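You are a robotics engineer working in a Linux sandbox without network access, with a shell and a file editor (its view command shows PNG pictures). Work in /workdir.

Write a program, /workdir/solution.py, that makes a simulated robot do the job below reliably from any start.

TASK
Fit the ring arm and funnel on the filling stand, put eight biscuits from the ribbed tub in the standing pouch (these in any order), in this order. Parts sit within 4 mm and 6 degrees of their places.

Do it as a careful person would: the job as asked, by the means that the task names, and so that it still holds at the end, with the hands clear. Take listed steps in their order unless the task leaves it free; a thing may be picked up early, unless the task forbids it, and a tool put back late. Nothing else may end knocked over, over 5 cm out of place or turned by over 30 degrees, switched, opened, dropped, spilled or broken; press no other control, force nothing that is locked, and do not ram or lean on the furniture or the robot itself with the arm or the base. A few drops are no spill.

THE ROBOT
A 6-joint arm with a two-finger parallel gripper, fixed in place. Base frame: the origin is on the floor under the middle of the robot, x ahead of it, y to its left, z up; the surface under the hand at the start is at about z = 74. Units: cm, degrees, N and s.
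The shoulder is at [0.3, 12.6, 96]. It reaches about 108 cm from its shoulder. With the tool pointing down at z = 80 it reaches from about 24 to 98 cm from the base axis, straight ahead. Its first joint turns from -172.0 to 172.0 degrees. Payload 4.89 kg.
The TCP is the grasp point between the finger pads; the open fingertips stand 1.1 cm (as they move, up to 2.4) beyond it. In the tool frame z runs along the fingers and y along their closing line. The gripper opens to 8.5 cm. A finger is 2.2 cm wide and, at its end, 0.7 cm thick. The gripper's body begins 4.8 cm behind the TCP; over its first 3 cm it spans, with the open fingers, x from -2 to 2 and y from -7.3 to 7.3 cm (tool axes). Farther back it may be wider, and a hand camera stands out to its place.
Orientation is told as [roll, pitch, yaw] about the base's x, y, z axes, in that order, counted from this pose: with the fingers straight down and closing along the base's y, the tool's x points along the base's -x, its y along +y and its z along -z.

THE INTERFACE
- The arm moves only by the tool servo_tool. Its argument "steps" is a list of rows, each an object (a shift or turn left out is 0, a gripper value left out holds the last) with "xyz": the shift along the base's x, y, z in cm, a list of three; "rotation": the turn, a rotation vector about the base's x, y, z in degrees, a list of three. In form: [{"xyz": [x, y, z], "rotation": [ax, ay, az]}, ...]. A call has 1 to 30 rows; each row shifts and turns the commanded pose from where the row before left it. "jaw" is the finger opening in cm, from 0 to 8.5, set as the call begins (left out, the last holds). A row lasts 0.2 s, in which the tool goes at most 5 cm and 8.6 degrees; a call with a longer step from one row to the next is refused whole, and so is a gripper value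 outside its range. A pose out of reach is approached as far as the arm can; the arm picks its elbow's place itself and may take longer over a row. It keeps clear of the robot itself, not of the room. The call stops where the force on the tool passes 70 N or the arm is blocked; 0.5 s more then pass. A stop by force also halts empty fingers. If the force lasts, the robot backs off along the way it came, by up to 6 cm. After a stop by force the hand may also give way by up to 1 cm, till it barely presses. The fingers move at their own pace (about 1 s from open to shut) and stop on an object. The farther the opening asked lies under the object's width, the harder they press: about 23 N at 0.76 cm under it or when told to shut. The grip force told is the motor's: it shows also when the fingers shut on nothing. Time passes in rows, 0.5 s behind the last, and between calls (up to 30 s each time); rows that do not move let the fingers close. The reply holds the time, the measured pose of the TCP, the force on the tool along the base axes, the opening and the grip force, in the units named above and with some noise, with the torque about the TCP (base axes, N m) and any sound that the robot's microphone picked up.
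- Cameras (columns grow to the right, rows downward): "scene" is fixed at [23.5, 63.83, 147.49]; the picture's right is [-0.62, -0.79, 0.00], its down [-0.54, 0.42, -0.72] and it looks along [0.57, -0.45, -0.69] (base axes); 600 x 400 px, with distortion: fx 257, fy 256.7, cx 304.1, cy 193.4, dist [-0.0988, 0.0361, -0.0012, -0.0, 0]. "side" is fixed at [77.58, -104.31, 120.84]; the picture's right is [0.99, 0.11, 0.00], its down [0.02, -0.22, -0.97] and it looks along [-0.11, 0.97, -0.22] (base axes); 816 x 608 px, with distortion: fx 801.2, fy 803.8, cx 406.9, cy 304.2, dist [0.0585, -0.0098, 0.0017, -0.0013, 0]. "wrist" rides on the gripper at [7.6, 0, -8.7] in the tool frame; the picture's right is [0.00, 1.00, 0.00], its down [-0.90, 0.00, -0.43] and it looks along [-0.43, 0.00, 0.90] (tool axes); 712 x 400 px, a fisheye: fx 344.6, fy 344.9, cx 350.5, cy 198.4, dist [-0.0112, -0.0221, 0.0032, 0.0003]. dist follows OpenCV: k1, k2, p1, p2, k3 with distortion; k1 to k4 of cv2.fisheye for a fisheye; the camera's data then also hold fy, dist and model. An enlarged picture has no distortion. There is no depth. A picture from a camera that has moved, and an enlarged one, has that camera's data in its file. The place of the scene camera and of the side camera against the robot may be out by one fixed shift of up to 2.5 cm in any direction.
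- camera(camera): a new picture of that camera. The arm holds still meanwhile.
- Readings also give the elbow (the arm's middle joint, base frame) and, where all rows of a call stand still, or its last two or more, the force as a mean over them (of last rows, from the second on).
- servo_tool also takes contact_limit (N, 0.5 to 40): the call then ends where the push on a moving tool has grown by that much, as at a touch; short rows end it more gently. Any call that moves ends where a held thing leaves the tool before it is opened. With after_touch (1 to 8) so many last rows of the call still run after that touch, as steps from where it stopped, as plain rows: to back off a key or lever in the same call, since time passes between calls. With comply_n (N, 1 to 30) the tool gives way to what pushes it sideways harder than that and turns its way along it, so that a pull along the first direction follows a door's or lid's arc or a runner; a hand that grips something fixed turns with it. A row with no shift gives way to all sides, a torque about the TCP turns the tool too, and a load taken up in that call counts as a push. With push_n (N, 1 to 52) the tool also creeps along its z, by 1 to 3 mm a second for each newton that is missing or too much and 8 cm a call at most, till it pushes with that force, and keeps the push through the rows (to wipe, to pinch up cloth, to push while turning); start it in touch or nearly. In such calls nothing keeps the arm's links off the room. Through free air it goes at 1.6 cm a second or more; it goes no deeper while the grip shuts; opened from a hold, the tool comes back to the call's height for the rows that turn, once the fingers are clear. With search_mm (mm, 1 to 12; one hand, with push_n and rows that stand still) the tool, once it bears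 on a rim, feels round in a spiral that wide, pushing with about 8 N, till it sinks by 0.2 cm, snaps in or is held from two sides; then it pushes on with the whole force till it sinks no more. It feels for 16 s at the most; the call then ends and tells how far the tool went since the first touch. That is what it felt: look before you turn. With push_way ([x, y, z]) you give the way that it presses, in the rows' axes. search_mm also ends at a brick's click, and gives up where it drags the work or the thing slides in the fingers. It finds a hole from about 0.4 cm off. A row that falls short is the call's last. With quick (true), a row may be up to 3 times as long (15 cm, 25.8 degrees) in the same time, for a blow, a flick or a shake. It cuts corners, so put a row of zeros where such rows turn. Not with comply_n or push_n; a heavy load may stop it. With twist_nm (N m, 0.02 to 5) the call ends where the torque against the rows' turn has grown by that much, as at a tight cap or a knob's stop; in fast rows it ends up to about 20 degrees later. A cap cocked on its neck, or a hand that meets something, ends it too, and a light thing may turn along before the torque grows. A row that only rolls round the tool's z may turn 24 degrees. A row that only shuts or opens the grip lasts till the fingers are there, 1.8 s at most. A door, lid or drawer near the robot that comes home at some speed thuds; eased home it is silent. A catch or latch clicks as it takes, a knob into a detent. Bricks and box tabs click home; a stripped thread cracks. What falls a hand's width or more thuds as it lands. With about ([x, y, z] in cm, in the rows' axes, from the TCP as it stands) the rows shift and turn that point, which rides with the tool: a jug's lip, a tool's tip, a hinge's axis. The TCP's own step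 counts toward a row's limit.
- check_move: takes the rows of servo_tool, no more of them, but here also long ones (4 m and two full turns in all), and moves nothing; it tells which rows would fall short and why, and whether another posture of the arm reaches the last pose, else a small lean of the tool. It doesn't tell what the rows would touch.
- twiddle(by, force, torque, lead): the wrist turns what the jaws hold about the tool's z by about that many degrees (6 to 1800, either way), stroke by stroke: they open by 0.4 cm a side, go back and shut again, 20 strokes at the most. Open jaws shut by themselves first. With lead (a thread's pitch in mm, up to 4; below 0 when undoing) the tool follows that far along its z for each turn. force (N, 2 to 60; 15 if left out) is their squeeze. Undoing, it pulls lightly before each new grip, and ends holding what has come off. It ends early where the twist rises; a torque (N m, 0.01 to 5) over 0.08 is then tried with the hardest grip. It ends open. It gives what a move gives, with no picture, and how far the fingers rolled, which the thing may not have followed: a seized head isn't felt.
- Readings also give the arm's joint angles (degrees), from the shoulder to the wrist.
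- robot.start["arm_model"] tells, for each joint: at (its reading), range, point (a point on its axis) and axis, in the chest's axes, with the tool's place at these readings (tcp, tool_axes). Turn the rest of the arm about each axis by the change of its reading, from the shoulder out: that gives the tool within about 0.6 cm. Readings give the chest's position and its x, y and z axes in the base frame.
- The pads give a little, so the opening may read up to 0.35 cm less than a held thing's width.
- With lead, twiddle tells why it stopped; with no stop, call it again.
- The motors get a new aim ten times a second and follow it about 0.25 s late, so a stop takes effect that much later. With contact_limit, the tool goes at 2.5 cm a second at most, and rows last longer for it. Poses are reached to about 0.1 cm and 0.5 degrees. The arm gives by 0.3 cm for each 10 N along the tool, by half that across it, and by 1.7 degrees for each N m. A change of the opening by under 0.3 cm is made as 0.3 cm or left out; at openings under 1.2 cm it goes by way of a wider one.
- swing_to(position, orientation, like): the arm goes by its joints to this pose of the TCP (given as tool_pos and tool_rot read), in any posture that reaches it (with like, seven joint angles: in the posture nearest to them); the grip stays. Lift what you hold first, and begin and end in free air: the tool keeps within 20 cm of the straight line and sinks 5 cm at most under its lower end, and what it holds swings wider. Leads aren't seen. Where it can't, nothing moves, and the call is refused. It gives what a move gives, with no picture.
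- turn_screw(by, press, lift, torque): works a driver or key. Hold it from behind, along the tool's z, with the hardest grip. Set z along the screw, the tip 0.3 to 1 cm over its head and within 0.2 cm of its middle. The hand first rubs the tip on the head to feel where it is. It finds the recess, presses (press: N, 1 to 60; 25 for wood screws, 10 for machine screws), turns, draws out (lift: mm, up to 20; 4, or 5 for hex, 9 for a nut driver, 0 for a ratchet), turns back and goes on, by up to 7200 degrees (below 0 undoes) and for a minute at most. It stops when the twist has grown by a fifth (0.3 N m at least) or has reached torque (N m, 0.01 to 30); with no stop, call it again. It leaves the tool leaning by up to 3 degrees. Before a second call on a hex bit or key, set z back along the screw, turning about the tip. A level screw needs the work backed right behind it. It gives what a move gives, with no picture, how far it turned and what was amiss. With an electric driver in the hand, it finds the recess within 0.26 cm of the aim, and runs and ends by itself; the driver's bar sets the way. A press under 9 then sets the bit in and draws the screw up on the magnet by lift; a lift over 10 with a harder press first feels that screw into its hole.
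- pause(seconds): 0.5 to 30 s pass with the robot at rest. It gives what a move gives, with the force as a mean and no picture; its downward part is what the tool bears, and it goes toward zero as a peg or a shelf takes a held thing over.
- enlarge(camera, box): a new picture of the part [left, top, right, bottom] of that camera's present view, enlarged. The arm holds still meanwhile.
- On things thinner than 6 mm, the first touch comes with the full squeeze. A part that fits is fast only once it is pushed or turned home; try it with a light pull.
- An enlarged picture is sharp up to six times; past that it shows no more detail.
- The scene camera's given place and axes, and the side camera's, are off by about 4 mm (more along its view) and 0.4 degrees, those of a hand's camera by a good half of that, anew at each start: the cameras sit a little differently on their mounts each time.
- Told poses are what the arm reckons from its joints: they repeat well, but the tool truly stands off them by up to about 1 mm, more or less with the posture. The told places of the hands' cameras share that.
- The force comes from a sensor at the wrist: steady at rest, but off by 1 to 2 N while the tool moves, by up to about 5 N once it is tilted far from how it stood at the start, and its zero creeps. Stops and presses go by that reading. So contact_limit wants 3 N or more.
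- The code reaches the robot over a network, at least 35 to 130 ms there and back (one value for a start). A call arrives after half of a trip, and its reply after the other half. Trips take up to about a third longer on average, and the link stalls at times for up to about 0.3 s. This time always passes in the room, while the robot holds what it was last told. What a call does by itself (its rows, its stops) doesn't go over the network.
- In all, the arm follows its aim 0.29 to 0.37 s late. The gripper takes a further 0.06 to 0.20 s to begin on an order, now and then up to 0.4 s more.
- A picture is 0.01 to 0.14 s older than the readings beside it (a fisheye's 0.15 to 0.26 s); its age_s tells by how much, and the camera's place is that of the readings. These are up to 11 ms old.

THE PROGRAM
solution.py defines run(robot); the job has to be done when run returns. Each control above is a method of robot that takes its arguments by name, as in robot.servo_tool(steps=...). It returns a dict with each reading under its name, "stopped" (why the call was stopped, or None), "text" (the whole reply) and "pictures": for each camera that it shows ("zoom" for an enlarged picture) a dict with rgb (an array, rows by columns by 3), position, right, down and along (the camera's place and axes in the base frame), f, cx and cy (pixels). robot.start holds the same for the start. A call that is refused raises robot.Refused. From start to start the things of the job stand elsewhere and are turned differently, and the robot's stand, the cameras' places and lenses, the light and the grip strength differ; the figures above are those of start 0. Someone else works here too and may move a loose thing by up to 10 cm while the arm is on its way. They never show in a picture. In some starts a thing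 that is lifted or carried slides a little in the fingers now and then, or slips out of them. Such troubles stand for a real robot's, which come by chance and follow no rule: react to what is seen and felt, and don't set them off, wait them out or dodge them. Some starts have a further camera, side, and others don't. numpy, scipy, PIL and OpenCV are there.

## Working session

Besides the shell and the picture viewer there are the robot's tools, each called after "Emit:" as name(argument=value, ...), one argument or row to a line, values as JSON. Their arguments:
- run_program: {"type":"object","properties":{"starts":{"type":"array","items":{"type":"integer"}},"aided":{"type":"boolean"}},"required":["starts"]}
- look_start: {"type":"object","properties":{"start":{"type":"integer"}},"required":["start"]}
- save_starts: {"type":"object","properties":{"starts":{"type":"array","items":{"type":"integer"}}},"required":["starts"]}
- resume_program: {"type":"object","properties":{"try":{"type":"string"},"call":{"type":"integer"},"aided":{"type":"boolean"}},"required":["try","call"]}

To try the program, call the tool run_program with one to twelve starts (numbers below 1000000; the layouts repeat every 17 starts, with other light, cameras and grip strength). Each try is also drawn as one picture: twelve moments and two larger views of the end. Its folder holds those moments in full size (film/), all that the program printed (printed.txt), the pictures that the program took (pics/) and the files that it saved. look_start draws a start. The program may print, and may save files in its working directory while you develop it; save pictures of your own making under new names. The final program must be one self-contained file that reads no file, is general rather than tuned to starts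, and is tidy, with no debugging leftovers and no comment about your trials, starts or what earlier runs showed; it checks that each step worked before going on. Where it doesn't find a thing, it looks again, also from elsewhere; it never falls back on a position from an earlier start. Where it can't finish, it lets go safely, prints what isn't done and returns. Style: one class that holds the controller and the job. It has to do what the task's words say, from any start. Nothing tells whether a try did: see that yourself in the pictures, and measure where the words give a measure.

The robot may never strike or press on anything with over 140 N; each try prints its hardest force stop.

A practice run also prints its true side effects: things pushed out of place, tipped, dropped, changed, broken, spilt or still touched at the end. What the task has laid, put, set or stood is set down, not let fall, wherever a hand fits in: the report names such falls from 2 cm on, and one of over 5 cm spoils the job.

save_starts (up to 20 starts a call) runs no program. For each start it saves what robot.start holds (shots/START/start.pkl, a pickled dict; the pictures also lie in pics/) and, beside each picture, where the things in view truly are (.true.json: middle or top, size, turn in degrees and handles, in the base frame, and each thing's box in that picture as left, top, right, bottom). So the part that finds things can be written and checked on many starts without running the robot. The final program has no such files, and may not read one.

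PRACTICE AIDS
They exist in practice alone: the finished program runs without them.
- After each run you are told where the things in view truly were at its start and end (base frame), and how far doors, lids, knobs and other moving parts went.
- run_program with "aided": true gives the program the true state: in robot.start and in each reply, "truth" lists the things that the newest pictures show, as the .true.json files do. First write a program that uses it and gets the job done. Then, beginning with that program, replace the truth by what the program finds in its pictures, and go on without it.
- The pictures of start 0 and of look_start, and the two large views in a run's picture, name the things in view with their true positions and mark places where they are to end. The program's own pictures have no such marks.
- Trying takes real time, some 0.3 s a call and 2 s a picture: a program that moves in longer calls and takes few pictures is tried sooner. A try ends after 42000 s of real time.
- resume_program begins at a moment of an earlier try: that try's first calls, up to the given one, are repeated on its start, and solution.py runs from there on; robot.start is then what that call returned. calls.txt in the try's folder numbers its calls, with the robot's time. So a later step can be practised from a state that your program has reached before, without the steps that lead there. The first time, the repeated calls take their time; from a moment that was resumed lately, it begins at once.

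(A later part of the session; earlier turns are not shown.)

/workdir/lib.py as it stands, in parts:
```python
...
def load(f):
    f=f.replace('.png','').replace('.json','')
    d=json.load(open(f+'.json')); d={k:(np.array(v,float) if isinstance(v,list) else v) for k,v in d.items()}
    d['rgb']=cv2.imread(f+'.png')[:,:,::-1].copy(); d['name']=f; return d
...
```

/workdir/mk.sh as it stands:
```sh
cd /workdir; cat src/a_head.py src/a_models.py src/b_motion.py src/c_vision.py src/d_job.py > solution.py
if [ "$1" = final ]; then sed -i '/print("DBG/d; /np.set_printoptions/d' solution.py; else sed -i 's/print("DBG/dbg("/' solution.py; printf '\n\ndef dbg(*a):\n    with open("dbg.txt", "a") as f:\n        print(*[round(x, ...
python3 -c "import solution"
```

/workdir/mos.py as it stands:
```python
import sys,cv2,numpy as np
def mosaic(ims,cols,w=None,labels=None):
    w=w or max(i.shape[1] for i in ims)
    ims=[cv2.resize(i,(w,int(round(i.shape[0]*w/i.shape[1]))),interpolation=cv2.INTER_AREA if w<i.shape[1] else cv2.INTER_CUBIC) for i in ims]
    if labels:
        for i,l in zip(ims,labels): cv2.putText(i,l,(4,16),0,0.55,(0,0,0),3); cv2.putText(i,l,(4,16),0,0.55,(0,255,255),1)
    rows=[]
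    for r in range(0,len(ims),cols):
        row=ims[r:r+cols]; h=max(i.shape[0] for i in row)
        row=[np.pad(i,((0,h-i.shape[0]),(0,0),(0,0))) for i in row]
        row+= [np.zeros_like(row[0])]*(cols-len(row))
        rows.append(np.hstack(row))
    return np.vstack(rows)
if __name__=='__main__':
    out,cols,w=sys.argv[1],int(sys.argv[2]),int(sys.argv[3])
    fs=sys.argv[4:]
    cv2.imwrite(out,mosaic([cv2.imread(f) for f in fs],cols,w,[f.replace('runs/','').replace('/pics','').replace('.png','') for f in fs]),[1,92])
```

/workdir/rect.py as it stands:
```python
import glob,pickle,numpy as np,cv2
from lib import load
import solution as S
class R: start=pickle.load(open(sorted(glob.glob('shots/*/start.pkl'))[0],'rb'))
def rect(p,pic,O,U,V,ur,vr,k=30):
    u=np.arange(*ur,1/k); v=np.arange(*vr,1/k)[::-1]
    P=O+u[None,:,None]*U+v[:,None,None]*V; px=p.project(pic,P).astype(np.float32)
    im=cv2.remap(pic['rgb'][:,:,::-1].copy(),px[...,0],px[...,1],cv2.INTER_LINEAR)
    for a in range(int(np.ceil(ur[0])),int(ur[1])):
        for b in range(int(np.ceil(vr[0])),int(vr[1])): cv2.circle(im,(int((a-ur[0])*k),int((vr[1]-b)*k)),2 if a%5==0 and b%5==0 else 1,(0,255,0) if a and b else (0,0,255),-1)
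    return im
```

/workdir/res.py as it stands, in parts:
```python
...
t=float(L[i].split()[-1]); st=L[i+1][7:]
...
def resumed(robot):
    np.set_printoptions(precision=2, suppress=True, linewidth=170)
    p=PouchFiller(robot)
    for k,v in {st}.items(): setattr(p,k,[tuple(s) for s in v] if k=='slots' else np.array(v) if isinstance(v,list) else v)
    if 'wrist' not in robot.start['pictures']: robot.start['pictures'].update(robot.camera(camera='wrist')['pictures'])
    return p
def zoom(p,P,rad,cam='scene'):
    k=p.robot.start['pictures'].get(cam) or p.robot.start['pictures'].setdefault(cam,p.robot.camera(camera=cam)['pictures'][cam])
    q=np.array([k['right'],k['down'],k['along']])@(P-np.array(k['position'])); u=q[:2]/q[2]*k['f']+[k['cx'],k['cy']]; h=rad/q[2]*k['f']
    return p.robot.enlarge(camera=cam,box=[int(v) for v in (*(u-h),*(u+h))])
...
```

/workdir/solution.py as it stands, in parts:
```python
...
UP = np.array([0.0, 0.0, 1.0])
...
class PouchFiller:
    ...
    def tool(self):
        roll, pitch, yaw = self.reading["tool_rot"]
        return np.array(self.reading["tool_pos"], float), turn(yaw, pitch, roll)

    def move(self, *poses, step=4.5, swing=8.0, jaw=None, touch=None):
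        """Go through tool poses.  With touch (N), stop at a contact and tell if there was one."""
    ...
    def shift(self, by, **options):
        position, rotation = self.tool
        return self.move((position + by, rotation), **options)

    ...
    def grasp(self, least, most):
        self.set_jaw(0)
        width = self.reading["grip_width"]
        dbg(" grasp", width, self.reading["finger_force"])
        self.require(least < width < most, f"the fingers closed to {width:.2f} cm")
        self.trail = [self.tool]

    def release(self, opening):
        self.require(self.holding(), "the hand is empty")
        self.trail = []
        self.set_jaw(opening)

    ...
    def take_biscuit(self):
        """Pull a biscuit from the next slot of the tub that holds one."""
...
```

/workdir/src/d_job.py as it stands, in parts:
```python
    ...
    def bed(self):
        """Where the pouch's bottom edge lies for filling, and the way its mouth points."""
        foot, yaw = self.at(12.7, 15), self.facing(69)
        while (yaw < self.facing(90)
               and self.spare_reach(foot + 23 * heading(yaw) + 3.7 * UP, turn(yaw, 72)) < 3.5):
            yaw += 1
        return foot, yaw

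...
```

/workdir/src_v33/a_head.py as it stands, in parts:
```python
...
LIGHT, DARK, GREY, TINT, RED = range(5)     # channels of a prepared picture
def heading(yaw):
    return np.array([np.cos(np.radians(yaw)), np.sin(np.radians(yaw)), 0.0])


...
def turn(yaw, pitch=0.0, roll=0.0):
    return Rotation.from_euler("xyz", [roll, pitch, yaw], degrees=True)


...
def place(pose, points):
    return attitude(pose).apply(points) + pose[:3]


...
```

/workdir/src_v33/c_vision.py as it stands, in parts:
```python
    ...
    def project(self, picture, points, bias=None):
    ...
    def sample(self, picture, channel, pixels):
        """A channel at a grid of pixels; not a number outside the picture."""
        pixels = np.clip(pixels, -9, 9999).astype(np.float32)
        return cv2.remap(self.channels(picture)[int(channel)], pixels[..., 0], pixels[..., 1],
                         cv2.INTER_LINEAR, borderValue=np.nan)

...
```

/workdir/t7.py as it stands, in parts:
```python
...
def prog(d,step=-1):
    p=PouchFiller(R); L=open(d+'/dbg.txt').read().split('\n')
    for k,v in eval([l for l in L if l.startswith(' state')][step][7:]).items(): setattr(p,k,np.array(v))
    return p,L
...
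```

```bash
cd /workdir; for s in 43 44 45 46 51 55 59 60; do echo $s $(grep "^ grasp" runs/047_start$s/dbg.txt | head -6 | awk '{printf "%s/%s ", $2,$3}'); done; python3 - <<'EOF'
import glob,json
for d in sorted(glob.glob('shots/*'),key=lambda s:int(s.split('/')[1])):
    S=set()
    for f in glob.glob(d+'/pics/*.true.json'):
        T=json.load(open(f)); T=T if isinstance(T,list) else T.get('things',T)
        S|={tuple(t['size']) for t in T if t['name']=='biscuit'}
    print(d,sorted(S)[:4])
EOF
cat > g.sh <<'EOF'
# g.sh RUN z "asks"
sh mk.sh; sed -i "s/slot\[1\], 5.1\]/slot[1], $2]/" solution.py; python3 res.py $1 "biscuit 1"; cat >> solution.py <<EOT
def run(robot):
    p=resumed(robot)
    sj=p.set_jaw
    def set_jaw(o):
        if o: return sj(o)
        for a in ($3,):
            sj(a); r=p.reading; print(f"{a}:{r['grip_width']}/{r['finger_force']}",end=' ')
        p.opening=0
    p.set_jaw=set_jaw
    for n in range(8):
        p.take_biscuit(); p.route=lambda:[]
        r=p.reading; print('up',r['grip_width'],r['finger_force'])
        p.move(p.trail[0],step=1.5); p.release(2.8); p.shift(5*UP)
EOT
EOF
sh g.sh 047_start46 5.1 "0.6,0"
```

```text
43 0.14/20.7 2.52/20.9 0.32/16.8 0.14/21.3 0.68/20.4 0.14/20.8
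44 0.16/20.7 2.52/20.8 0.21/15.2 0.16/20.7 0.65/20.5 0.16/21.2
45 0.15/33.7 2.48/34.0 0.24/28.5 0.15/33.7 0.68/33.0 0.15/33.6
46 0.17/35.5 2.48/36.2 0.41/32.2 0.17/35.8 0.51/33.0 0.17/35.4
51 0.15/38.3 2.51/38.0 0.4/34.8 0.15/38.2 0.56/36.0 0.15/37.3
55 0.15/38.2 2.51/38.1 0.31/33.6 0.15/37.6 0.59/36.2 0.15/37.0
59 0.15/27.5 2.53/27.9 0.36/24.0 0.15/28.1 0.65/26.9 0.15/27.8
60 0.17/27.0 2.52/26.3 0.31/22.4 0.17/26.6 0.59/25.9 0.17/27.3
shots/0 [(4.2, 4.5, 0.7), (4.6, 4.0, 0.8), (4.8, 4.3, 0.8)]
shots/1 [(4.2, 4.5, 0.7), (4.6, 4.0, 0.8), (4.8, 4.3, 0.8)]
shots/2 [(4.2, 4.5, 0.7), (4.6, 4.0, 0.8), (4.8, 4.3, 0.8)]
shots/3 [(4.2, 4.5, 0.7), (4.6, 4.0, 0.8), (4.8, 4.3, 0.8)]
shots/4 [(4.2, 4.5, 0.7), (4.6, 4.0, 0.8), (4.8, 4.3, 0.8)]
shots/5 [(4.2, 4.5, 0.7), (4.6, 4.0, 0.8), (4.8, 4.3, 0.8)]
shots/6 [(4.2, 4.5, 0.7), (4.6, 4.0, 0.8), (4.8, 4.3, 0.8)]
shots/7 [(4.2, 4.5, 0.7), (4.6, 4.0, 0.8), (4.8, 4.3, 0.8)]
shots/8 [(4.2, 4.5, 0.7), (4.6, 4.0, 0.8), (4.8, 4.3, 0.8)]
shots/9 [(4.2, 4.5, 0.7), (4.6, 4.0, 0.8), (4.8, 4.3, 0.8)]
shots/10 [(4.2, 4.5, 0.7), (4.6, 4.0, 0.8), (4.8, 4.3, 0.8)]
shots/11 [(4.2, 4.5, 0.7), (4.6, 4.0, 0.8), (4.8, 4.3, 0.8)]
shots/12 [(4.2, 4.5, 0.7), (4.6, 4.0, 0.8), (4.8, 4.3, 0.8)]
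shots/13 [(4.2, 4.5, 0.7), (4.6, 4.0, 0.8), (4.8, 4.3, 0.8)]
shots/14 [(4.2, 4.5, 0.7), (4.6, 4.0, 0.8), (4.8, 4.3, 0.8)]
shots/15 [(4.2, 4.5, 0.7), (4.6, 4.0, 0.8), (4.8, 4.3, 0.8)]
shots/16 [(4.2, 4.5, 0.7), (4.6, 4.0, 0.8), (4.8, 4.3, 0.8)]
 step put biscuit 1 in 185.1 call 89
```

Emit:
resume_program(
  try="047_start46",
  call=89,
)

```text
start 46: the program ran to its end; ended at 307 s after 90 calls; force stops 0; side effects: fill biscuit broken; fill biscuit broken; fill pouch was pushed out of place; picture: runs/049_start46/film.png
truly, at the start (base frame, cm): ring arm middle [48.3, 25.9, 76.5], turned 94.0 degrees; wide funnel middle [66.9, 46.8, 78.3], turned 155.0 degrees; biscuit middle [84.8, 0.6, 76.4], turned -59.0 degrees; standing pouch middle [71.4, 16.3, 82.0]; biscuit middle [81.3, -1.2, 76.3], turned -59.0 degrees; biscuit middle [84.1, -6.4, 76.3], turned -70.0 degrees; biscuit middle [94.6, -0.5, 76.3], turned -70.0 degrees; biscuit middle [91.8, 4.5, 76.4], turned -59.0 degrees; biscuit middle [91.5, -3.1, 76.3], turned -59.0 degrees; biscuit middle [88.0, -5.1, 76.3], turned -59.0 degrees; biscuit middle [87.8, 3.3, 76.3], turned -70.0 degrees
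truly, at the end (base frame, cm): ring arm middle [73.2, 18.1, 95.2], turned -45.0 degrees; wide funnel middle [71.5, 16.4, 95.2], turned 156.0 degrees; biscuit middle [91.8, 4.5, 76.4], turned -59.0 degrees; standing pouch middle [65.9, 42.3, 76.8]; biscuit middle [87.8, 3.3, 76.2], turned -73.0 degrees; biscuit middle [84.7, 0.6, 76.4], turned -58.0 degrees; biscuit middle [81.1, -1.3, 76.2], turned -60.0 degrees; biscuit middle [94.5, -0.5, 76.2], turned -71.0 degrees; biscuit middle [91.4, -3.1, 76.3], turned -59.0 degrees; biscuit middle [87.9, -5.1, 76.2], turned -60.0 degrees; biscuit middle [84.1, -6.4, 76.2], turned -73.0 degrees; ribbed tub middle [88.3, -1.0, 75.1], turned -61.0 degrees; leaflet middle [98.2, 26.7, 87.3], turned -42.0 degrees; tea towel middle [109.9, -28.7, 76.3], its own corners [[107.1, -17.1, 77.4], [100.3, -26.5, 74.1], [112.8, -32.5, 79.8], [121.2, -26.4, 74.5]], 26% lying open
truly, parts that move: light switch rocker turns from -7 (shut) to 7 (open) degrees: 7 at the start, 7 to 7 on the way, 7 at the end
0.6:0.71/4.9 0:0.71/4.9 up 0.71 4.8
0.6:0.68/0.0 0:0.54/33.9 up 0.51 33.4
0.6:0.71/3.1 0:0.61/34.1 up 0.54 34.0
0.6:0.68/2.3 0:0.48/32.6 up 0.44 32.0
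0.6:0.68/1.8 0:0.51/33.1 up 0.48 32.7
0.6:0.68/1.9 0:0.54/33.7 up 0.54 33.2
0.6:0.68/2.1 0:0.48/33.3 up 0.44 32.7
0.6:0.68/2.3 0:0.54/34.2 up 0.51 33.3
```

```bash
cd /workdir; sh g.sh 047_start46 4.65 "0"
```

```text
 step put biscuit 1 in 185.1 call 89
```

Emit:
resume_program(
  try="047_start46",
  call=89,
)

```text
start 46: the program ran to its end; ended at 294 s after 82 calls; force stops 0; side effects: fill biscuit broken; fill biscuit broken; fill biscuit broken; fill pouch was pushed out of place; picture: runs/050_start46/film.png
truly, at the start (base frame, cm): ring arm middle [48.3, 25.9, 76.5], turned 94.0 degrees; wide funnel middle [66.9, 46.8, 78.3], turned 155.0 degrees; biscuit middle [84.8, 0.6, 76.4], turned -59.0 degrees; standing pouch middle [71.4, 16.3, 82.0]; biscuit middle [81.3, -1.2, 76.3], turned -59.0 degrees; biscuit middle [84.1, -6.4, 76.3], turned -70.0 degrees; biscuit middle [94.6, -0.5, 76.3], turned -70.0 degrees; biscuit middle [91.8, 4.5, 76.4], turned -59.0 degrees; biscuit middle [91.5, -3.1, 76.3], turned -59.0 degrees; biscuit middle [88.0, -5.1, 76.3], turned -59.0 degrees; biscuit middle [87.8, 3.3, 76.3], turned -70.0 degrees
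truly, at the end (base frame, cm): ring arm middle [73.2, 18.1, 95.2], turned -45.0 degrees; wide funnel middle [71.5, 16.4, 95.2], turned 156.0 degrees; biscuit middle [91.6, 4.4, 76.3], turned -57.0 degrees; standing pouch middle [65.9, 42.3, 76.8]; biscuit middle [87.7, 3.3, 76.2], turned -73.0 degrees; biscuit middle [84.8, 0.5, 76.4], turned -58.0 degrees; biscuit middle [81.2, -1.3, 76.2], turned -59.0 degrees; biscuit middle [94.5, -0.6, 76.3], turned -71.0 degrees; biscuit middle [91.4, -3.1, 76.3], turned -59.0 degrees; biscuit middle [87.9, -5.2, 76.2], turned -59.0 degrees; biscuit middle [84.0, -6.4, 76.4], turned -66.0 degrees; ribbed tub middle [88.3, -1.0, 75.1], turned -61.0 degrees; leaflet middle [98.2, 26.7, 87.3], turned -42.0 degrees; tea towel middle [109.9, -28.7, 76.3], its own corners [[107.1, -17.1, 77.4], [100.3, -26.5, 74.1], [112.8, -32.5, 79.8], [121.2, -26.4, 74.5]], 26% lying open
truly, parts that move: light switch rocker turns from -7 (shut) to 7 (open) degrees: 7 at the start, 7 to 7 on the way, 7 at the end
0:0.51/33.4 up 0.48 32.6
0:0.54/33.7 up 0.54 33.1
0:0.61/34.3 up 0.61 34.4
0:0.51/34.1 up 0.48 32.4
0:0.51/33.8 up 0.51 33.1
0:0.61/34.6 up 0.61 34.1
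0:0.54/33.6 up 0.48 33.6
0:0.54/33.9 up 0.51 33.3
```

```bash
cd /workdir; diff runs/033_start50/solution.py runs/047_start50/solution.py | head -60; for s in 43 44 45 46 47 48 49 50 51 52 53 54; do echo $s $(grep -A3 "step fit the funnel" runs/033_start$s/dbg.txt | grep "^ grasp\|down"); done;  for s in 43 44 45 46 51 55 59 60; do echo $s $(grep -A3 "step fit the funnel" runs/047_start$s/dbg.txt | grep "^ grasp\|down"); done; sed -n 54,64p runs/033_start50/calls.txt | tr '\n' ';'; python3 mos.py v/a.jpg 3 520 runs/047_start5[068]/pics/0{57,60}_zoom.png runs/047_start5[068]/pics/06[25]_wrist.png 2>&1 | tail -1
```

```text
133d132
< GENTLE = 0.41                               # jaws told to shut would crack a biscuit
148c147,148
<         self.slots = list(SLOTS)
---
>         self.slots = list(SLOTS)        # of the tub, in the order in which they are tried
>         self.failures = 0               # of the step in hand
218,219c218
<         return (self.opening < 1 and self.reading["grip_width"] > 0.07
<                 and self.reading["finger_force"] > 0.8)
---
>         return self.opening == 0 and self.reading["grip_width"] > 0.07
221,222c220,221
<     def grasp(self, least, most, opening=0):
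<         self.set_jaw(opening)
---
>     def grasp(self, least, most):
>         self.set_jaw(0)
225c224
<         self.require(self.holding() and least < width < most, f"the fingers closed to {width:.2f} cm")
---
>         self.require(least < width < most, f"the fingers closed to {width:.2f} cm")
415a415,418
>     def home(self):
>         """The pose of the pouch under the funnel."""
>         return np.r_[self.at(0, 0, PLATE_TOP), 0, 0, self.facing()]
> 
438a442
>         self.pouch = self.home()
559,571c563,569
<     def look_at_label(self, pose, aside):
<         """A picture of the standing pouch's label from in front, or from behind through the film."""
<         target = place(pose, [-3.45, 0, 6.2])
<         behind = abs(aside) > 90
<         rotation = turn(pose[5] + nearest(aside, 0, 180), 50 if behind else -25)
<         eye = target - 23 * heading(pose[5] + aside) + (25 if behind else 19) * UP
<         self.travel(eye - rotation.apply(CAMERA), rotation, jaw=8.5)
<         return self.snap(target, 15)
< 
<     def find_standing_pouch(self, guess, asides):
<         """Measure the standing pouch from two of the given sides."""
<         model, enough = (POUCH_BACK, 0.45) if asides[0] > 90 else (POUCH_FRONT, 0.62)
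<         pictures, pose = [], np.array(guess, float)
---
>     def find_standing_pouch(self):
>         """Measure the standing pouch from two sides: by its label, or from behind by its film."""
>         pictures, pose = [], self.pouch * [1, 1, 1, 0, 0, 1]
>         if abs(nearest(pose[5] - self.facing(), 0)) < 45:
>             model, enough, pitch, rise, asides = POUCH_FRONT, 0.62, -25, 19, (35, -15, 10, 50, -35)
>         else:
>             model, enough, pitch, rise, asides = POUCH_BACK, 0.45, 50, 25, (185, 205, 170, 225)
573c571,577
<             picture = self.look_at_label(pose, aside)
---
>             target = place(pose, [-3.45, 0, 6.2])
>             rotation = turn(pose[5] + nearest(aside, 0, 180), pitch)
>             position = target - 23 * heading(pose[5] + aside) + rise * UP - rotation.apply(CAMERA)
>             if gap(position, self.home()) < 12.5:
>                 continue
>             self.travel(position, rotation, jaw=8.5)
43 grasp 0.36 16.7 down [0.08 0.01 0.45]
44 grasp 0.21 15.1 down [ 0.01 0.02 -0.21]
45 grasp 0.24 27.8 down [-0.05 0. -0.38]
46 grasp 0.41 31.9 down [ 0.02 -0.02 -0.3 ]
47 grasp 0.2 23.4 down [ 0.09 -0.05 -0.19]
48 grasp 0.32 30.7 down [ 0. -0.04 -0.27]
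49 grasp 0.2 24.8 down [-0. -0.01 -0.51]
50 grasp 0.39 20.8 down [-0.01 -0.03 -0.33]
51 grasp 0.4 34.5 down [ 0. 0.03 -0.26]
52 grasp 0.28 23.1 down [-0.04 0.01 -0.33]
53 grasp 0.29 29.4 down [ 0.08 -0.04 -0.15]
54 grasp 0.4 18.6 down [ 0.09 -0.01 -0.27]
43 grasp 0.32 16.8 down [ 0.02 -0. -0.32]
44 grasp 0.21 15.2 down [-0.02 -0.05 -0.27]
45 grasp 0.24 28.5 down [ 0.07 -0.05 -0.18]
46 grasp 0.41 32.2 down [ 0.04 0.03 -0.23]
51 grasp 0.4 34.8 down [-0.05 0.04 -0.15]
55 grasp 0.31 33.6 down [-0. 0.04 -0.13]
59 grasp 0.36 24.0 down [0.12 0.11 0. ]
60 grasp 0.31 22.4 down [ 0.02 0.03 -0.19]
54 86.4 s enlarge;55 89.3 s servo_tool;56 90.3 s pause;57 90.4 s enlarge;58 93.1 s servo_tool;59 94.6 s servo_tool;60 96.2 s servo_tool;61 100.9 s servo_tool;62 104.1 s servo_tool;63 105.4 s servo_tool;64 106.8 s servo_tool;AttributeError: 'NoneType' object has no attribute 'shape'
```

View /workdir/v/a.jpg

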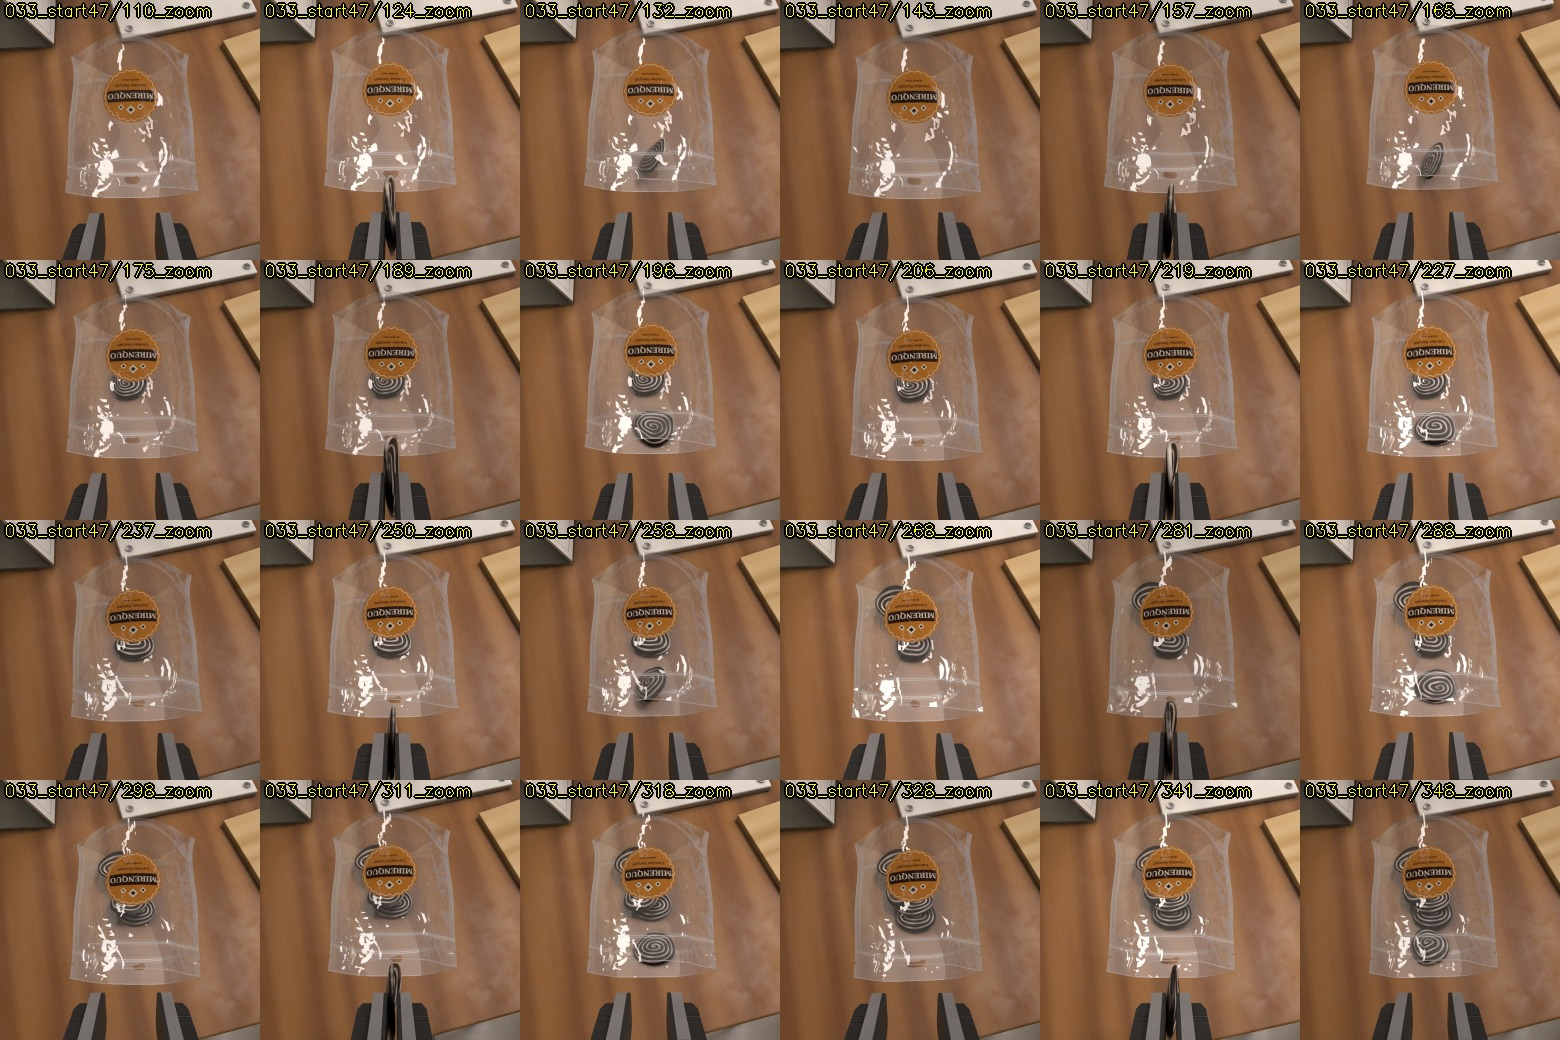

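```bash
cd /workdir; sh mk.sh; python3 res.py 047_start56 "fit the funnel"; cat >> solution.py <<'EOF'
def run(robot):
    p=resumed(robot); p.opening=3
    def fun():
        r=robot.camera(camera='wrist'); t=[t for t in r['truth'] if 'funnel' in t['name']]
        print(p.tool[0],p.reading['grip_width'],p.reading['finger_force'],p.reading['contact_force'],[(x['centre'],x['size']) for x in t])
        for cam in ('side','scene'):
            try: zoom(p,p.tool[0]+[3,3,-3],10,cam); break
            except Exception as e: pass
    fun(); p.grasp(.1,.8); fun()
    for k in range(3):
        try: p.shift(2*UP,step=1)
        except RuntimeError as e: print(e)
        fun()
EOF
```

```text
 step fit the funnel 86.5 call 51
```

Emit:
resume_program(
  try="047_start56",
  call=58,
  aided=true,
)

```text
start 56: the program ran to its end; ended at 103 s after 16 calls; force stops 0; side effects: fill pouch was pushed out of place; picture: runs/051_start56/film.png
truly, at the start (base frame, cm): ring arm middle [41.6, 30.8, 75.8], turned 37.0 degrees; wide funnel middle [65.7, 44.7, 78.3], turned -168.0 degrees; biscuit middle [68.8, -5.8, 76.4], turned -48.0 degrees; standing pouch middle [64.3, 16.3, 82.0]; biscuit middle [72.9, -10.8, 76.3], turned -49.0 degrees; biscuit middle [76.0, -8.2, 76.3], turned -49.0 degrees; biscuit middle [74.9, -0.7, 76.4], turned -48.0 degrees; biscuit middle [69.4, -12.8, 76.3], turned -60.0 degrees; biscuit middle [78.6, -5.1, 76.3], turned -60.0 degrees; biscuit middle [71.2, -2.6, 76.3], turned -59.0 degrees; biscuit middle [65.6, -8.2, 76.3], turned -49.0 degrees; ring rest middle [44.0, 24.2, 75.0], turned -45.0 degrees
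truly, at the end (base frame, cm): ring arm middle [66.2, 18.1, 95.2], turned -45.0 degrees; wide funnel middle [64.6, 43.6, 78.3], turned -168.0 degrees; biscuit middle [68.8, -5.8, 76.4], turned -48.0 degrees; standing pouch middle [54.4, 7.8, 81.2]; biscuit middle [72.9, -10.8, 76.3], turned -49.0 degrees; biscuit middle [76.0, -8.2, 76.3], turned -49.0 degrees; biscuit middle [74.9, -0.7, 76.4], turned -48.0 degrees; biscuit middle [69.4, -12.8, 76.3], turned -60.0 degrees; biscuit middle [78.6, -5.1, 76.3], turned -60.0 degrees; biscuit middle [71.2, -2.6, 76.3], turned -59.0 degrees; biscuit middle [65.6, -8.2, 76.3], turned -49.0 degrees; ring rest middle [44.0, 24.2, 75.0], turned -45.0 degrees; leaflet middle [91.8, 21.4, 87.3], turned -53.0 degrees
truly, parts that move: light switch rocker turns from -7 (shut) to 7 (open) degrees: 7 at the start, 7 to 7 on the way, 7 at the end
[61.23 40.16 83.35] 3.04 0.0 [-0.6, 0.1, 0.7] [([65.7, 44.7, 78.3], [12.8, 12.8, 8.6])]
[61.31 40.11 83.38] 0.21 28.1 [-0.9, 0.1, 1.0] [([65.6, 44.5, 78.3], [12.8, 12.8, 8.6])]
[61.26 40.14 85.35] 0.21 28.0 [-0.8, 0.3, -0.5] [([65.6, 44.5, 80.2], [12.8, 12.8, 8.6])]
stopped in row 3: the held thing left the tool; the commanded pose is now the measured one
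[61.24 40.11 87.33] 0.0 27.8 [-0.4, 0.3, 0.1] [([64.4, 43.4, 78.6], [12.8, 12.8, 8.6])]
[61.25 40.12 89.34] 0.0 27.7 [-0.9, 0.0, 0.2] [([64.6, 43.6, 78.3], [12.8, 12.8, 8.6])]
```

```bash
cd /workdir; ls runs/051_start56/pics/*.png; python3 mos.py v/a.jpg 4 380 $(ls runs/051_start56/pics/*zoom.png | head -4) $(ls runs/051_start56/pics/*wrist.png | tail -5 | head -4)
```

```text
runs/051_start56/pics/075_wrist.png
runs/051_start56/pics/076_wrist.png
runs/051_start56/pics/077_side.png
runs/051_start56/pics/078_zoom.png
runs/051_start56/pics/080_wrist.png
runs/051_start56/pics/081_zoom.png
runs/051_start56/pics/084_wrist.png
runs/051_start56/pics/085_zoom.png
runs/051_start56/pics/087_wrist.png
runs/051_start56/pics/088_zoom.png
runs/051_start56/pics/090_wrist.png
runs/051_start56/pics/091_zoom.png
```

View /workdir/v/a.jpg

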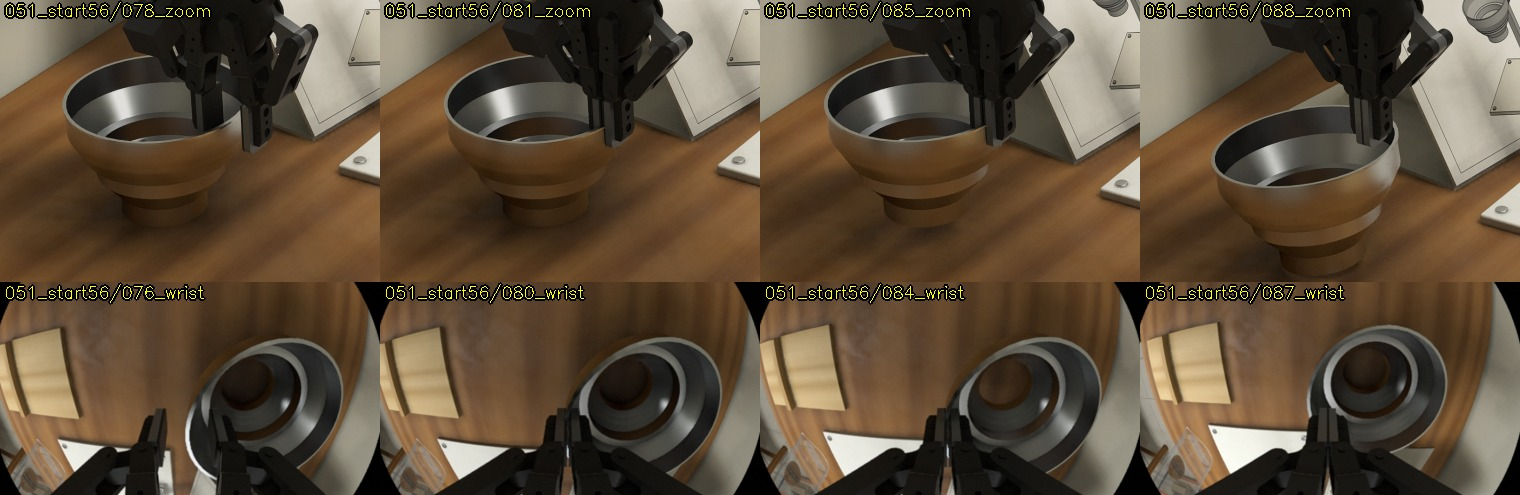

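```bash
cd /workdir; sh mk.sh; python3 res.py 047_start46 "biscuit 1"; cat >> solution.py <<'EOF'
def run(robot):
    p=resumed(robot)
    sj=p.set_jaw
    plans=[[(a,) for a in np.arange(.50,.17,-.02)],
           [(a,) for a in np.arange(.18,.51,.02)],
           [(.29,)]*14,
           [(.42,)]*14,
           [(.6,.5,.4,.35,.3,.25,.2)]*3,
           [(.6,.29)]*6+[(.7,.29)]*4,
           [(.45,.41,.37,.33,.29,.25,.21)]*3,
           [(.55,.22)]*5+[(.9,.29)]*5]
    def set_jaw(o):
        if o: return sj(o)
        for seq in plans.pop(0):
            sj(2.8)
            for a in seq:
                t=p.reading['clock']; sj(float(a)); r=p.reading; print(f"{a:.2f}:{r['grip_width']}/{r['finger_force']:.0f}",end=' ')
            if len(seq)>1: print('|',end=' ')
        p.opening=0
    p.set_jaw=set_jaw
    for n in range(8):
        p.take_biscuit(); p.route=lambda:[]
        r=p.reading; print('up',r['grip_width'],r['finger_force'])
        p.move(p.trail[0],step=1.5); p.release(2.8); p.shift(5*UP)
EOF
```

```text
 step put biscuit 1 in 185.1 call 89
```

Emit:
resume_program(
  try="047_start46",
  call=89,
)

```text
start 46: the program crashed; ended at 309 s after 86 calls; force stops 0; side effects: fill biscuit broken; fill pouch was pushed out of place; fill biscuit is still touched; picture: runs/052_start46/film.png
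truly, at the start (base frame, cm): ring arm middle [48.3, 25.9, 76.5], turned 94.0 degrees; wide funnel middle [66.9, 46.8, 78.3], turned 155.0 degrees; biscuit middle [84.8, 0.6, 76.4], turned -59.0 degrees; standing pouch middle [71.4, 16.3, 82.0]; biscuit middle [81.3, -1.2, 76.3], turned -59.0 degrees; biscuit middle [84.1, -6.4, 76.3], turned -70.0 degrees; biscuit middle [94.6, -0.5, 76.3], turned -70.0 degrees; biscuit middle [91.8, 4.5, 76.4], turned -59.0 degrees; biscuit middle [91.5, -3.1, 76.3], turned -59.0 degrees; biscuit middle [88.0, -5.1, 76.3], turned -59.0 degrees; biscuit middle [87.8, 3.3, 76.3], turned -70.0 degrees
truly, at the end (base frame, cm): ring arm middle [73.2, 18.1, 95.2], turned -45.0 degrees; wide funnel middle [71.5, 16.4, 95.2], turned 156.0 degrees; biscuit middle [91.7, 4.5, 76.3], turned -58.0 degrees; standing pouch middle [65.9, 42.3, 76.8]; biscuit middle [81.3, -1.2, 76.3], turned -59.0 degrees; biscuit middle [84.1, -6.4, 76.3], turned -70.0 degrees; biscuit middle [94.6, -0.5, 76.3], turned -70.0 degrees; biscuit middle [91.5, -3.1, 76.3], turned -59.0 degrees; biscuit middle [88.0, -5.1, 76.3], turned -59.0 degrees; biscuit middle [88.4, 3.6, 76.1], turned -48.0 degrees; biscuit middle [84.8, 0.6, 76.4], turned -58.0 degrees; ribbed tub middle [88.3, -1.0, 75.1], turned -61.0 degrees; leaflet middle [98.2, 26.7, 87.3], turned -42.0 degrees; tea towel middle [109.9, -28.7, 76.3], its own corners [[107.1, -17.1, 77.4], [100.3, -26.5, 74.1], [112.8, -32.5, 79.8], [121.2, -26.4, 74.5]], 26% lying open; ring rest middle [50.5, 24.8, 75.0], turned -47.0 degrees
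truly, parts that move: light switch rocker turns from -7 (shut) to 7 (open) degrees: 7 at the start, 7 to 7 on the way, 7 at the end
0.50:0.68/5 0.48:0.68/5 0.46:0.68/5 0.44:0.54/30 0.42:0.54/6 0.40:0.54/6 0.38:0.54/6 0.36:0.54/6 0.34:0.48/33 0.32:0.48/33 0.30:0.48/12 0.28:0.48/12 0.26:0.48/12 0.24:0.48/12 0.22:0.48/12 0.20:0.48/12 0.18:0.48/33 up 0.48 32.6
0.18:0.51/33 0.20:0.54/13 0.22:0.54/13 0.24:0.51/12 0.26:0.51/12 0.28:0.51/13 0.30:0.51/13 0.32:0.51/33 0.34:0.51/33 0.36:0.51/6 0.38:0.51/6 0.40:0.51/6 0.42:0.51/6 0.44:0.51/5 0.46:0.51/6 0.48:0.51/5 0.50:0.61/0 up 0.61 0.1
Traceback (most recent call last):
  File "solution.py", line 874, in run
    p.move(p.trail[0],step=1.5); p.release(2.8); p.shift(5*UP)
    ~~~~~~^^^^^^^^^^^^^^^^^^^^^
  File "solution.py", line 180, in move
    self.require(np.linalg.norm(self.tool[0] - position) < 1.2, "the arm fell short")
    ~~~~~~~~~~~~^^^^^^^^^^^^^^^^^^^^^^^^^^^^^^^^^^^^^^^^^^^^^^^^^^^^^^^^^^^^^^^^^^^^^
  File "solution.py", line 249, in require
    raise RuntimeError(trouble)
RuntimeError: the arm fell short
```

```bash
cd /workdir; sh g.sh 047_start46 4.9 "0.29"
```

```text
 step put biscuit 1 in 185.1 call 89
```

Emit:
resume_program(
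  try="047_start46",
  call=89,
)

```text
start 46: the program ran to its end; ended at 294 s after 82 calls; force stops 0; side effects: fill biscuit broken; fill pouch was pushed out of place; picture: runs/053_start46/film.png
truly, at the start (base frame, cm): ring arm middle [48.3, 25.9, 76.5], turned 94.0 degrees; wide funnel middle [66.9, 46.8, 78.3], turned 155.0 degrees; biscuit middle [84.8, 0.6, 76.4], turned -59.0 degrees; standing pouch middle [71.4, 16.3, 82.0]; biscuit middle [81.3, -1.2, 76.3], turned -59.0 degrees; biscuit middle [84.1, -6.4, 76.3], turned -70.0 degrees; biscuit middle [94.6, -0.5, 76.3], turned -70.0 degrees; biscuit middle [91.8, 4.5, 76.4], turned -59.0 degrees; biscuit middle [91.5, -3.1, 76.3], turned -59.0 degrees; biscuit middle [88.0, -5.1, 76.3], turned -59.0 degrees; biscuit middle [87.8, 3.3, 76.3], turned -70.0 degrees
truly, at the end (base frame, cm): ring arm middle [73.2, 18.1, 95.2], turned -45.0 degrees; wide funnel middle [71.5, 16.4, 95.2], turned 156.0 degrees; biscuit middle [91.7, 4.5, 76.3], turned -57.0 degrees; standing pouch middle [65.9, 42.3, 76.8]; biscuit middle [87.8, 3.4, 76.3], turned -72.0 degrees; biscuit middle [84.8, 0.6, 76.4], turned -58.0 degrees; biscuit middle [81.3, -1.3, 76.3], turned -59.0 degrees; biscuit middle [94.6, -0.5, 76.3], turned -72.0 degrees; biscuit middle [91.5, -3.0, 76.3], turned -59.0 degrees; biscuit middle [88.0, -5.0, 76.3], turned -59.0 degrees; biscuit middle [84.1, -6.4, 76.4], turned -67.0 degrees; ribbed tub middle [88.3, -1.0, 75.1], turned -61.0 degrees; leaflet middle [98.2, 26.7, 87.3], turned -42.0 degrees; tea towel middle [109.9, -28.7, 76.3], its own corners [[107.1, -17.1, 77.4], [100.3, -26.5, 74.1], [112.8, -32.5, 79.8], [121.2, -26.4, 74.5]], 26% lying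 open
truly, parts that move: light switch rocker turns from -7 (shut) to 7 (open) degrees: 7 at the start, 7 to 7 on the way, 7 at the end
0.29:0.51/30.5 up 0.51 29.9
0.29:0.68/14.0 up 0.68 13.5
0.29:0.71/14.7 up 0.71 15.5
0.29:0.68/13.9 up 0.68 13.3
0.29:0.68/12.7 up 0.68 12.8
0.29:0.68/14.7 up 0.68 14.9
0.29:0.68/14.5 up 0.68 14.5
0.29:0.68/13.1 up 0.68 12.9
```

```bash
cd /workdir; cat > t8.py <<'EOF'
from t7 import *
from vt import grid
ims=[]
for d in sorted(glob.glob('runs/047_*')+glob.glob('runs/033_*')):
    p,L=prog(d)
    ly=[l for l in L if l.startswith(' lying') or l.startswith(' step')]
    if not any('biscuit 2' in l for l in ly): continue
    foot,yaw=p.bed()
    Z=[q for q in map(load,sorted(glob.glob(d+'/pics/*zoom.png'))) if abs(q['position'][2]-101.55)<.4]
    step='';k=0;rows=[]
    for l in ly:
        if l.startswith(' step'): step=l; n=0; continue
        a,b=[np.array(x.split(),float) for x in re.findall(r'\[(.*?)\]',l)]
        pose=np.r_[foot+turn(yaw).apply(a),b]; pic=Z[k]; k+=1
        x,y=np.meshgrid(np.arange(9.5,15.5,.1),np.arange(-5,5,.1))
        px=p.project(pic,place(pose,np.c_[x.ravel(),y.ravel(),-1.2+0*x.ravel()]).reshape(*x.shape,3))
        g=p.sample(pic,GREY,px); dk=p.sample(pic,DARK,px)
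        m=(g>np.nanmedian(g)+.12)&(dk>np.nanmedian(dk))
        kind='after' if 'biscuit' in step and n==1 else 'before' if 'biscuit' in step else 'tip'
        n+=1; rows.append((kind,m.sum()*.01,x[m].mean() if m.any() else 0))
    print(d[5:],' '.join(f'{a:.1f}'+(f'@{c:.1f} |' if kd=='after' else '>') for kd,a,c in rows if kd!='tip'))
EOF
sh mk.sh; python3 t8.py
```

```text
033_start43 0.0> 1.7@12.9 | 0.0> 0.8@11.7 | 0.0> 1.0@11.5 |
033_start44 0.0> 1.3@12.4 | 0.0> 0.5@11.4 | 0.0> 0.5@11.8 | 1.2> 0.6@11.8 | 1.8> 0.3@10.9 | 0.8> 2.7@11.8 | 4.8> 3.6@11.6 | 1.0>
033_start45 0.0> 2.3@11.8 | 0.0> 2.4@13.3 | 0.0> 1.1@11.5 | 0.0> 4.3@12.3 | 0.0> 2.4@12.0 | 0.0> 4.5@12.0 | 0.0> 4.3@12.3 | 0.0> 3.5@12.9 |
033_start46 0.0> 0.6@13.2 | 0.0> 0.9@11.8 | 0.0> 0.6@11.5 | 0.0> 2.2@12.8 | 0.0> 1.2@12.0 | 1.1> 0.5@12.1 | 1.9> 1.0@11.5 | 3.1> 0.7@12.0 |
033_start47 0.0> 0.3@11.3 | 0.0> 0.7@11.7 | 0.0> 2.1@12.3 | 0.0> 2.1@12.5 | 0.0> 1.2@12.0 | 0.0> 3.4@12.4 | 0.0> 2.7@12.2 | 0.4> 2.5@12.0 |
033_start48 0.0> 0.7@12.1 | 0.0> 0.7@11.9 | 0.0> 2.2@12.2 | 0.0> 3.5@12.7 | 0.0> 1.8@11.9 | 3.0> 1.9@11.7 | 2.9> 1.4@11.8 | 2.9> 0.4@12.2 |
033_start49 0.0> 0.4@11.5 | 0.0> 0.8@12.5 | 0.0> 0.8@11.5 | 0.8> 1.1@11.6 | 0.0> 1.3@11.8 | 3.4> 1.4@11.9 | 3.6> 0.9@11.9 | 3.5> 0.8@11.4 |
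033_start50 0.0> 0.8@12.8 | 0.0> 0.6@12.0 | 0.0> 0.3@13.4 | 0.0> 0.5@12.2 | 0.0> 1.0@12.0 | 0.6> 0.3@11.6 | 0.6> 0.1@12.5 |
033_start51 0.0> 0.5@13.1 |
033_start52 0.0> 1.0@13.3 | 0.0> 0.6@11.1 | 0.0> 0.8@11.6 | 0.0> 3.9@12.5 | 0.0> 1.1@11.7 | 2.8> 2.1@11.6 | 2.1> 2.1@11.5 | 2.5> 2.4@11.2 |
033_start53 0.0> 1.1@12.5 | 0.0> 0.6@11.3 | 0.0> 2.2@13.0 | 0.0> 5.1@12.4 | 0.0> 5.1@12.4 | 0.0> 4.4@12.1 | 0.0> 3.4@12.7 | 0.0> 5.5@12.7 |
033_start54 0.0> 0.4@11.1 | 0.0> 0.3@11.3 | 0.0> 0.4@11.8 | 0.6> 0.0@11.5 | 0.0> 1.0@11.8 | 0.0> 0.8@12.1 | 1.8> 0.8@12.4 | 0.0> 0.8@12.2 |
047_start43 0.0> 0.3@12.1 | 0.0> 0.6@11.6 | 0.0> 1.0@11.9 | 1.8> 1.5@11.6 | 0.0> 1.6@11.9 | 0.0> 0.6@11.5 | 2.6> 0.4@12.3 | 0.0> 1.6@11.9 |
047_start44 0.0> 0.4@11.4 | 0.0> 0.4@11.3 | 0.0> 1.2@13.6 | 0.0> 2.8@12.9 | 0.0> 1.6@12.0 | 2.6> 1.0@11.4 | 2.8> 2.0@11.2 | 2.9> 3.3@11.2 |
047_start45 0.0> 0.8@11.9 | 0.0> 1.2@12.0 | 0.0> 1.7@12.0 | 0.0> 2.8@13.1 | 0.0> 1.4@12.1 | 0.0> 3.1@11.3 | 2.4> 0.8@11.4 | 0.0> 1.3@12.7 |
047_start46 0.0> 0.5@11.0 | 0.0> 2.0@13.1 | 0.0> 0.3@11.6 | 0.0> 1.2@13.5 | 0.0> 0.8@12.6 | 0.0> 1.7@12.8 | 0.0> 0.5@12.2 | 0.1> 0.8@12.5 |
047_start51 0.0> 0.2@11.0 | 0.0> 0.2@11.3 | 0.0> 0.5@13.4 | 0.6> 0.5@11.5 | 0.0> 0.9@12.7 | 0.0> 0.3@11.9 | 0.0> 1.9@12.7 | 0.0> 0.6@11.8 |
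047_start55 0.0> 0.6@13.7 | 0.0> 0.5@11.7 | 0.0> 0.5@12.1 | 0.7> 0.2@11.7 | 1.3> 0.3@10.9 | 1.1> 0.2@11.7 | 0.0> 1.2@13.6 | 0.0> 1.2@12.0 |
047_start59 0.0> 0.4@12.0 | 0.0> 0.8@11.4 | 0.0> 2.9@12.8 | 0.0> 3.3@13.0 | 0.0> 1.9@12.2 | 0.0> 4.8@12.7 | 0.0> 5.0@12.7 | 0.1> 0.8@11.6 |
047_start60 0.0> 0.2@13.7 | 0.0> 0.2@11.0 | 0.0> 0.5@11.4 | 0.0> 0.9@13.4 | 0.0> 1.1@11.9 | 3.0> 0.7@11.2 | 2.7> 1.1@11.7 | 1.9> 1.6@11.3 |
```

```bash
cd /workdir; python3 - <<'EOF'
s=open('t8.py').read()
s=s.replace("m=(g>np.nanmedian(g)+.12)&(dk>np.nanmedian(dk))","v=g+dk; m=v>np.nanmedian(v)+.25")
s=s.replace("n+=1; rows","""if kind!='tip' and d[5:] in('047_start44','047_start55','047_start51') and any(f'biscuit {j}' in step for j in (1,6,7,8)): ims.append(rect(p,pic,pose[:3]-1.2*UP,heading(pose[5]+90),-heading(pose[5]),(-9,9),(-18,0),14))
        n+=1; rows""")
s=s.replace("""' '.join(f'{a:.1f}'+(f'@{c:.1f} |' if kd=='after' else '>') for kd,a,c in rows if kd!='tip'))""","""' '.join(f'{a:.1f}'+('|' if kd=='after' else '>') for kd,a,c in rows if kd!='tip').replace(' ',''))""")
s+="\ngrid(ims,8,190)\n"
open('t8.py','w').write(s)
EOF
python3 t8.py
```

```text
033_start43 0.3>9.5|0.5>6.7|1.8>7.3|
033_start44 1.0>9.4|0.3>5.9|1.6>5.4|8.2>11.8|4.4>10.6|3.9>11.1|11.5>12.6|4.9>
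033_start45 1.4>8.9|0.3>8.2|2.6>5.1|0.4>7.6|0.6>7.4|1.4>7.9|1.1>9.3|0.4>8.4|
033_start46 0.8>9.6|0.4>8.7|1.4>5.4|0.3>8.9|0.2>8.2|9.3>13.9|8.8>15.2|8.6>15.0|
033_start47 1.1>6.2|0.4>7.0|2.2>10.1|0.8>8.7|0.4>8.5|1.5>8.9|1.1>9.1|3.5>10.8|
033_start48 1.0>7.0|0.3>7.5|1.4>9.3|0.3>8.8|0.6>6.9|9.2>14.7|8.2>15.1|8.3>15.7|
033_start49 1.3>5.3|0.7>7.6|2.9>6.0|10.1>14.7|0.4>6.1|9.6>14.8|9.8>14.6|9.0>14.5|
033_start50 1.2>7.3|0.2>7.3|1.8>10.7|0.5>5.5|0.1>6.9|9.0>15.0|8.9>16.1|
033_start51 1.1>6.9|
033_start52 0.0>10.6|0.7>6.3|1.9>5.7|0.0>8.0|0.6>6.4|9.1>15.3|9.0>13.1|8.7>12.4|
033_start53 0.3>8.6|0.4>7.3|0.5>10.4|0.4>8.2|0.2>8.9|1.5>8.9|0.7>9.6|0.5>9.3|
033_start54 1.2>6.4|0.3>6.6|1.4>7.0|9.9>14.5|0.3>6.8|0.0>7.8|5.8>13.7|0.3>7.2|
047_start43 0.8>3.5|0.2>6.1|1.2>6.0|10.4>15.8|0.2>7.4|0.6>7.1|8.7>15.3|0.3>8.0|
047_start44 0.4>5.2|0.0>6.1|0.4>10.1|0.0>9.1|0.1>8.7|8.3>13.1|7.4>14.0|8.0>12.3|
047_start45 0.3>5.3|0.1>5.7|0.6>7.7|0.1>9.1|0.0>5.2|1.7>8.0|7.7>10.4|0.5>7.9|
047_start46 0.3>6.9|0.1>9.0|0.4>5.9|0.0>9.3|0.0>9.6|0.8>10.2|0.3>5.5|1.3>9.6|
047_start51 0.3>6.7|0.2>7.4|0.4>10.9|9.1>12.6|0.0>9.0|0.6>6.1|0.2>9.6|0.2>7.9|
047_start55 0.0>9.5|0.1>8.1|0.0>6.7|9.3>13.6|8.4>13.4|8.2>13.9|0.0>10.1|0.5>8.0|
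047_start59 0.9>4.0|0.2>6.1|1.5>10.7|0.6>9.4|0.3>6.8|1.0>9.4|1.2>9.8|4.0>11.2|
047_start60 0.0>7.9|0.1>6.2|0.6>6.2|0.1>9.1|0.1>8.8|8.9>12.2|8.7>14.8|8.3>12.7|
```

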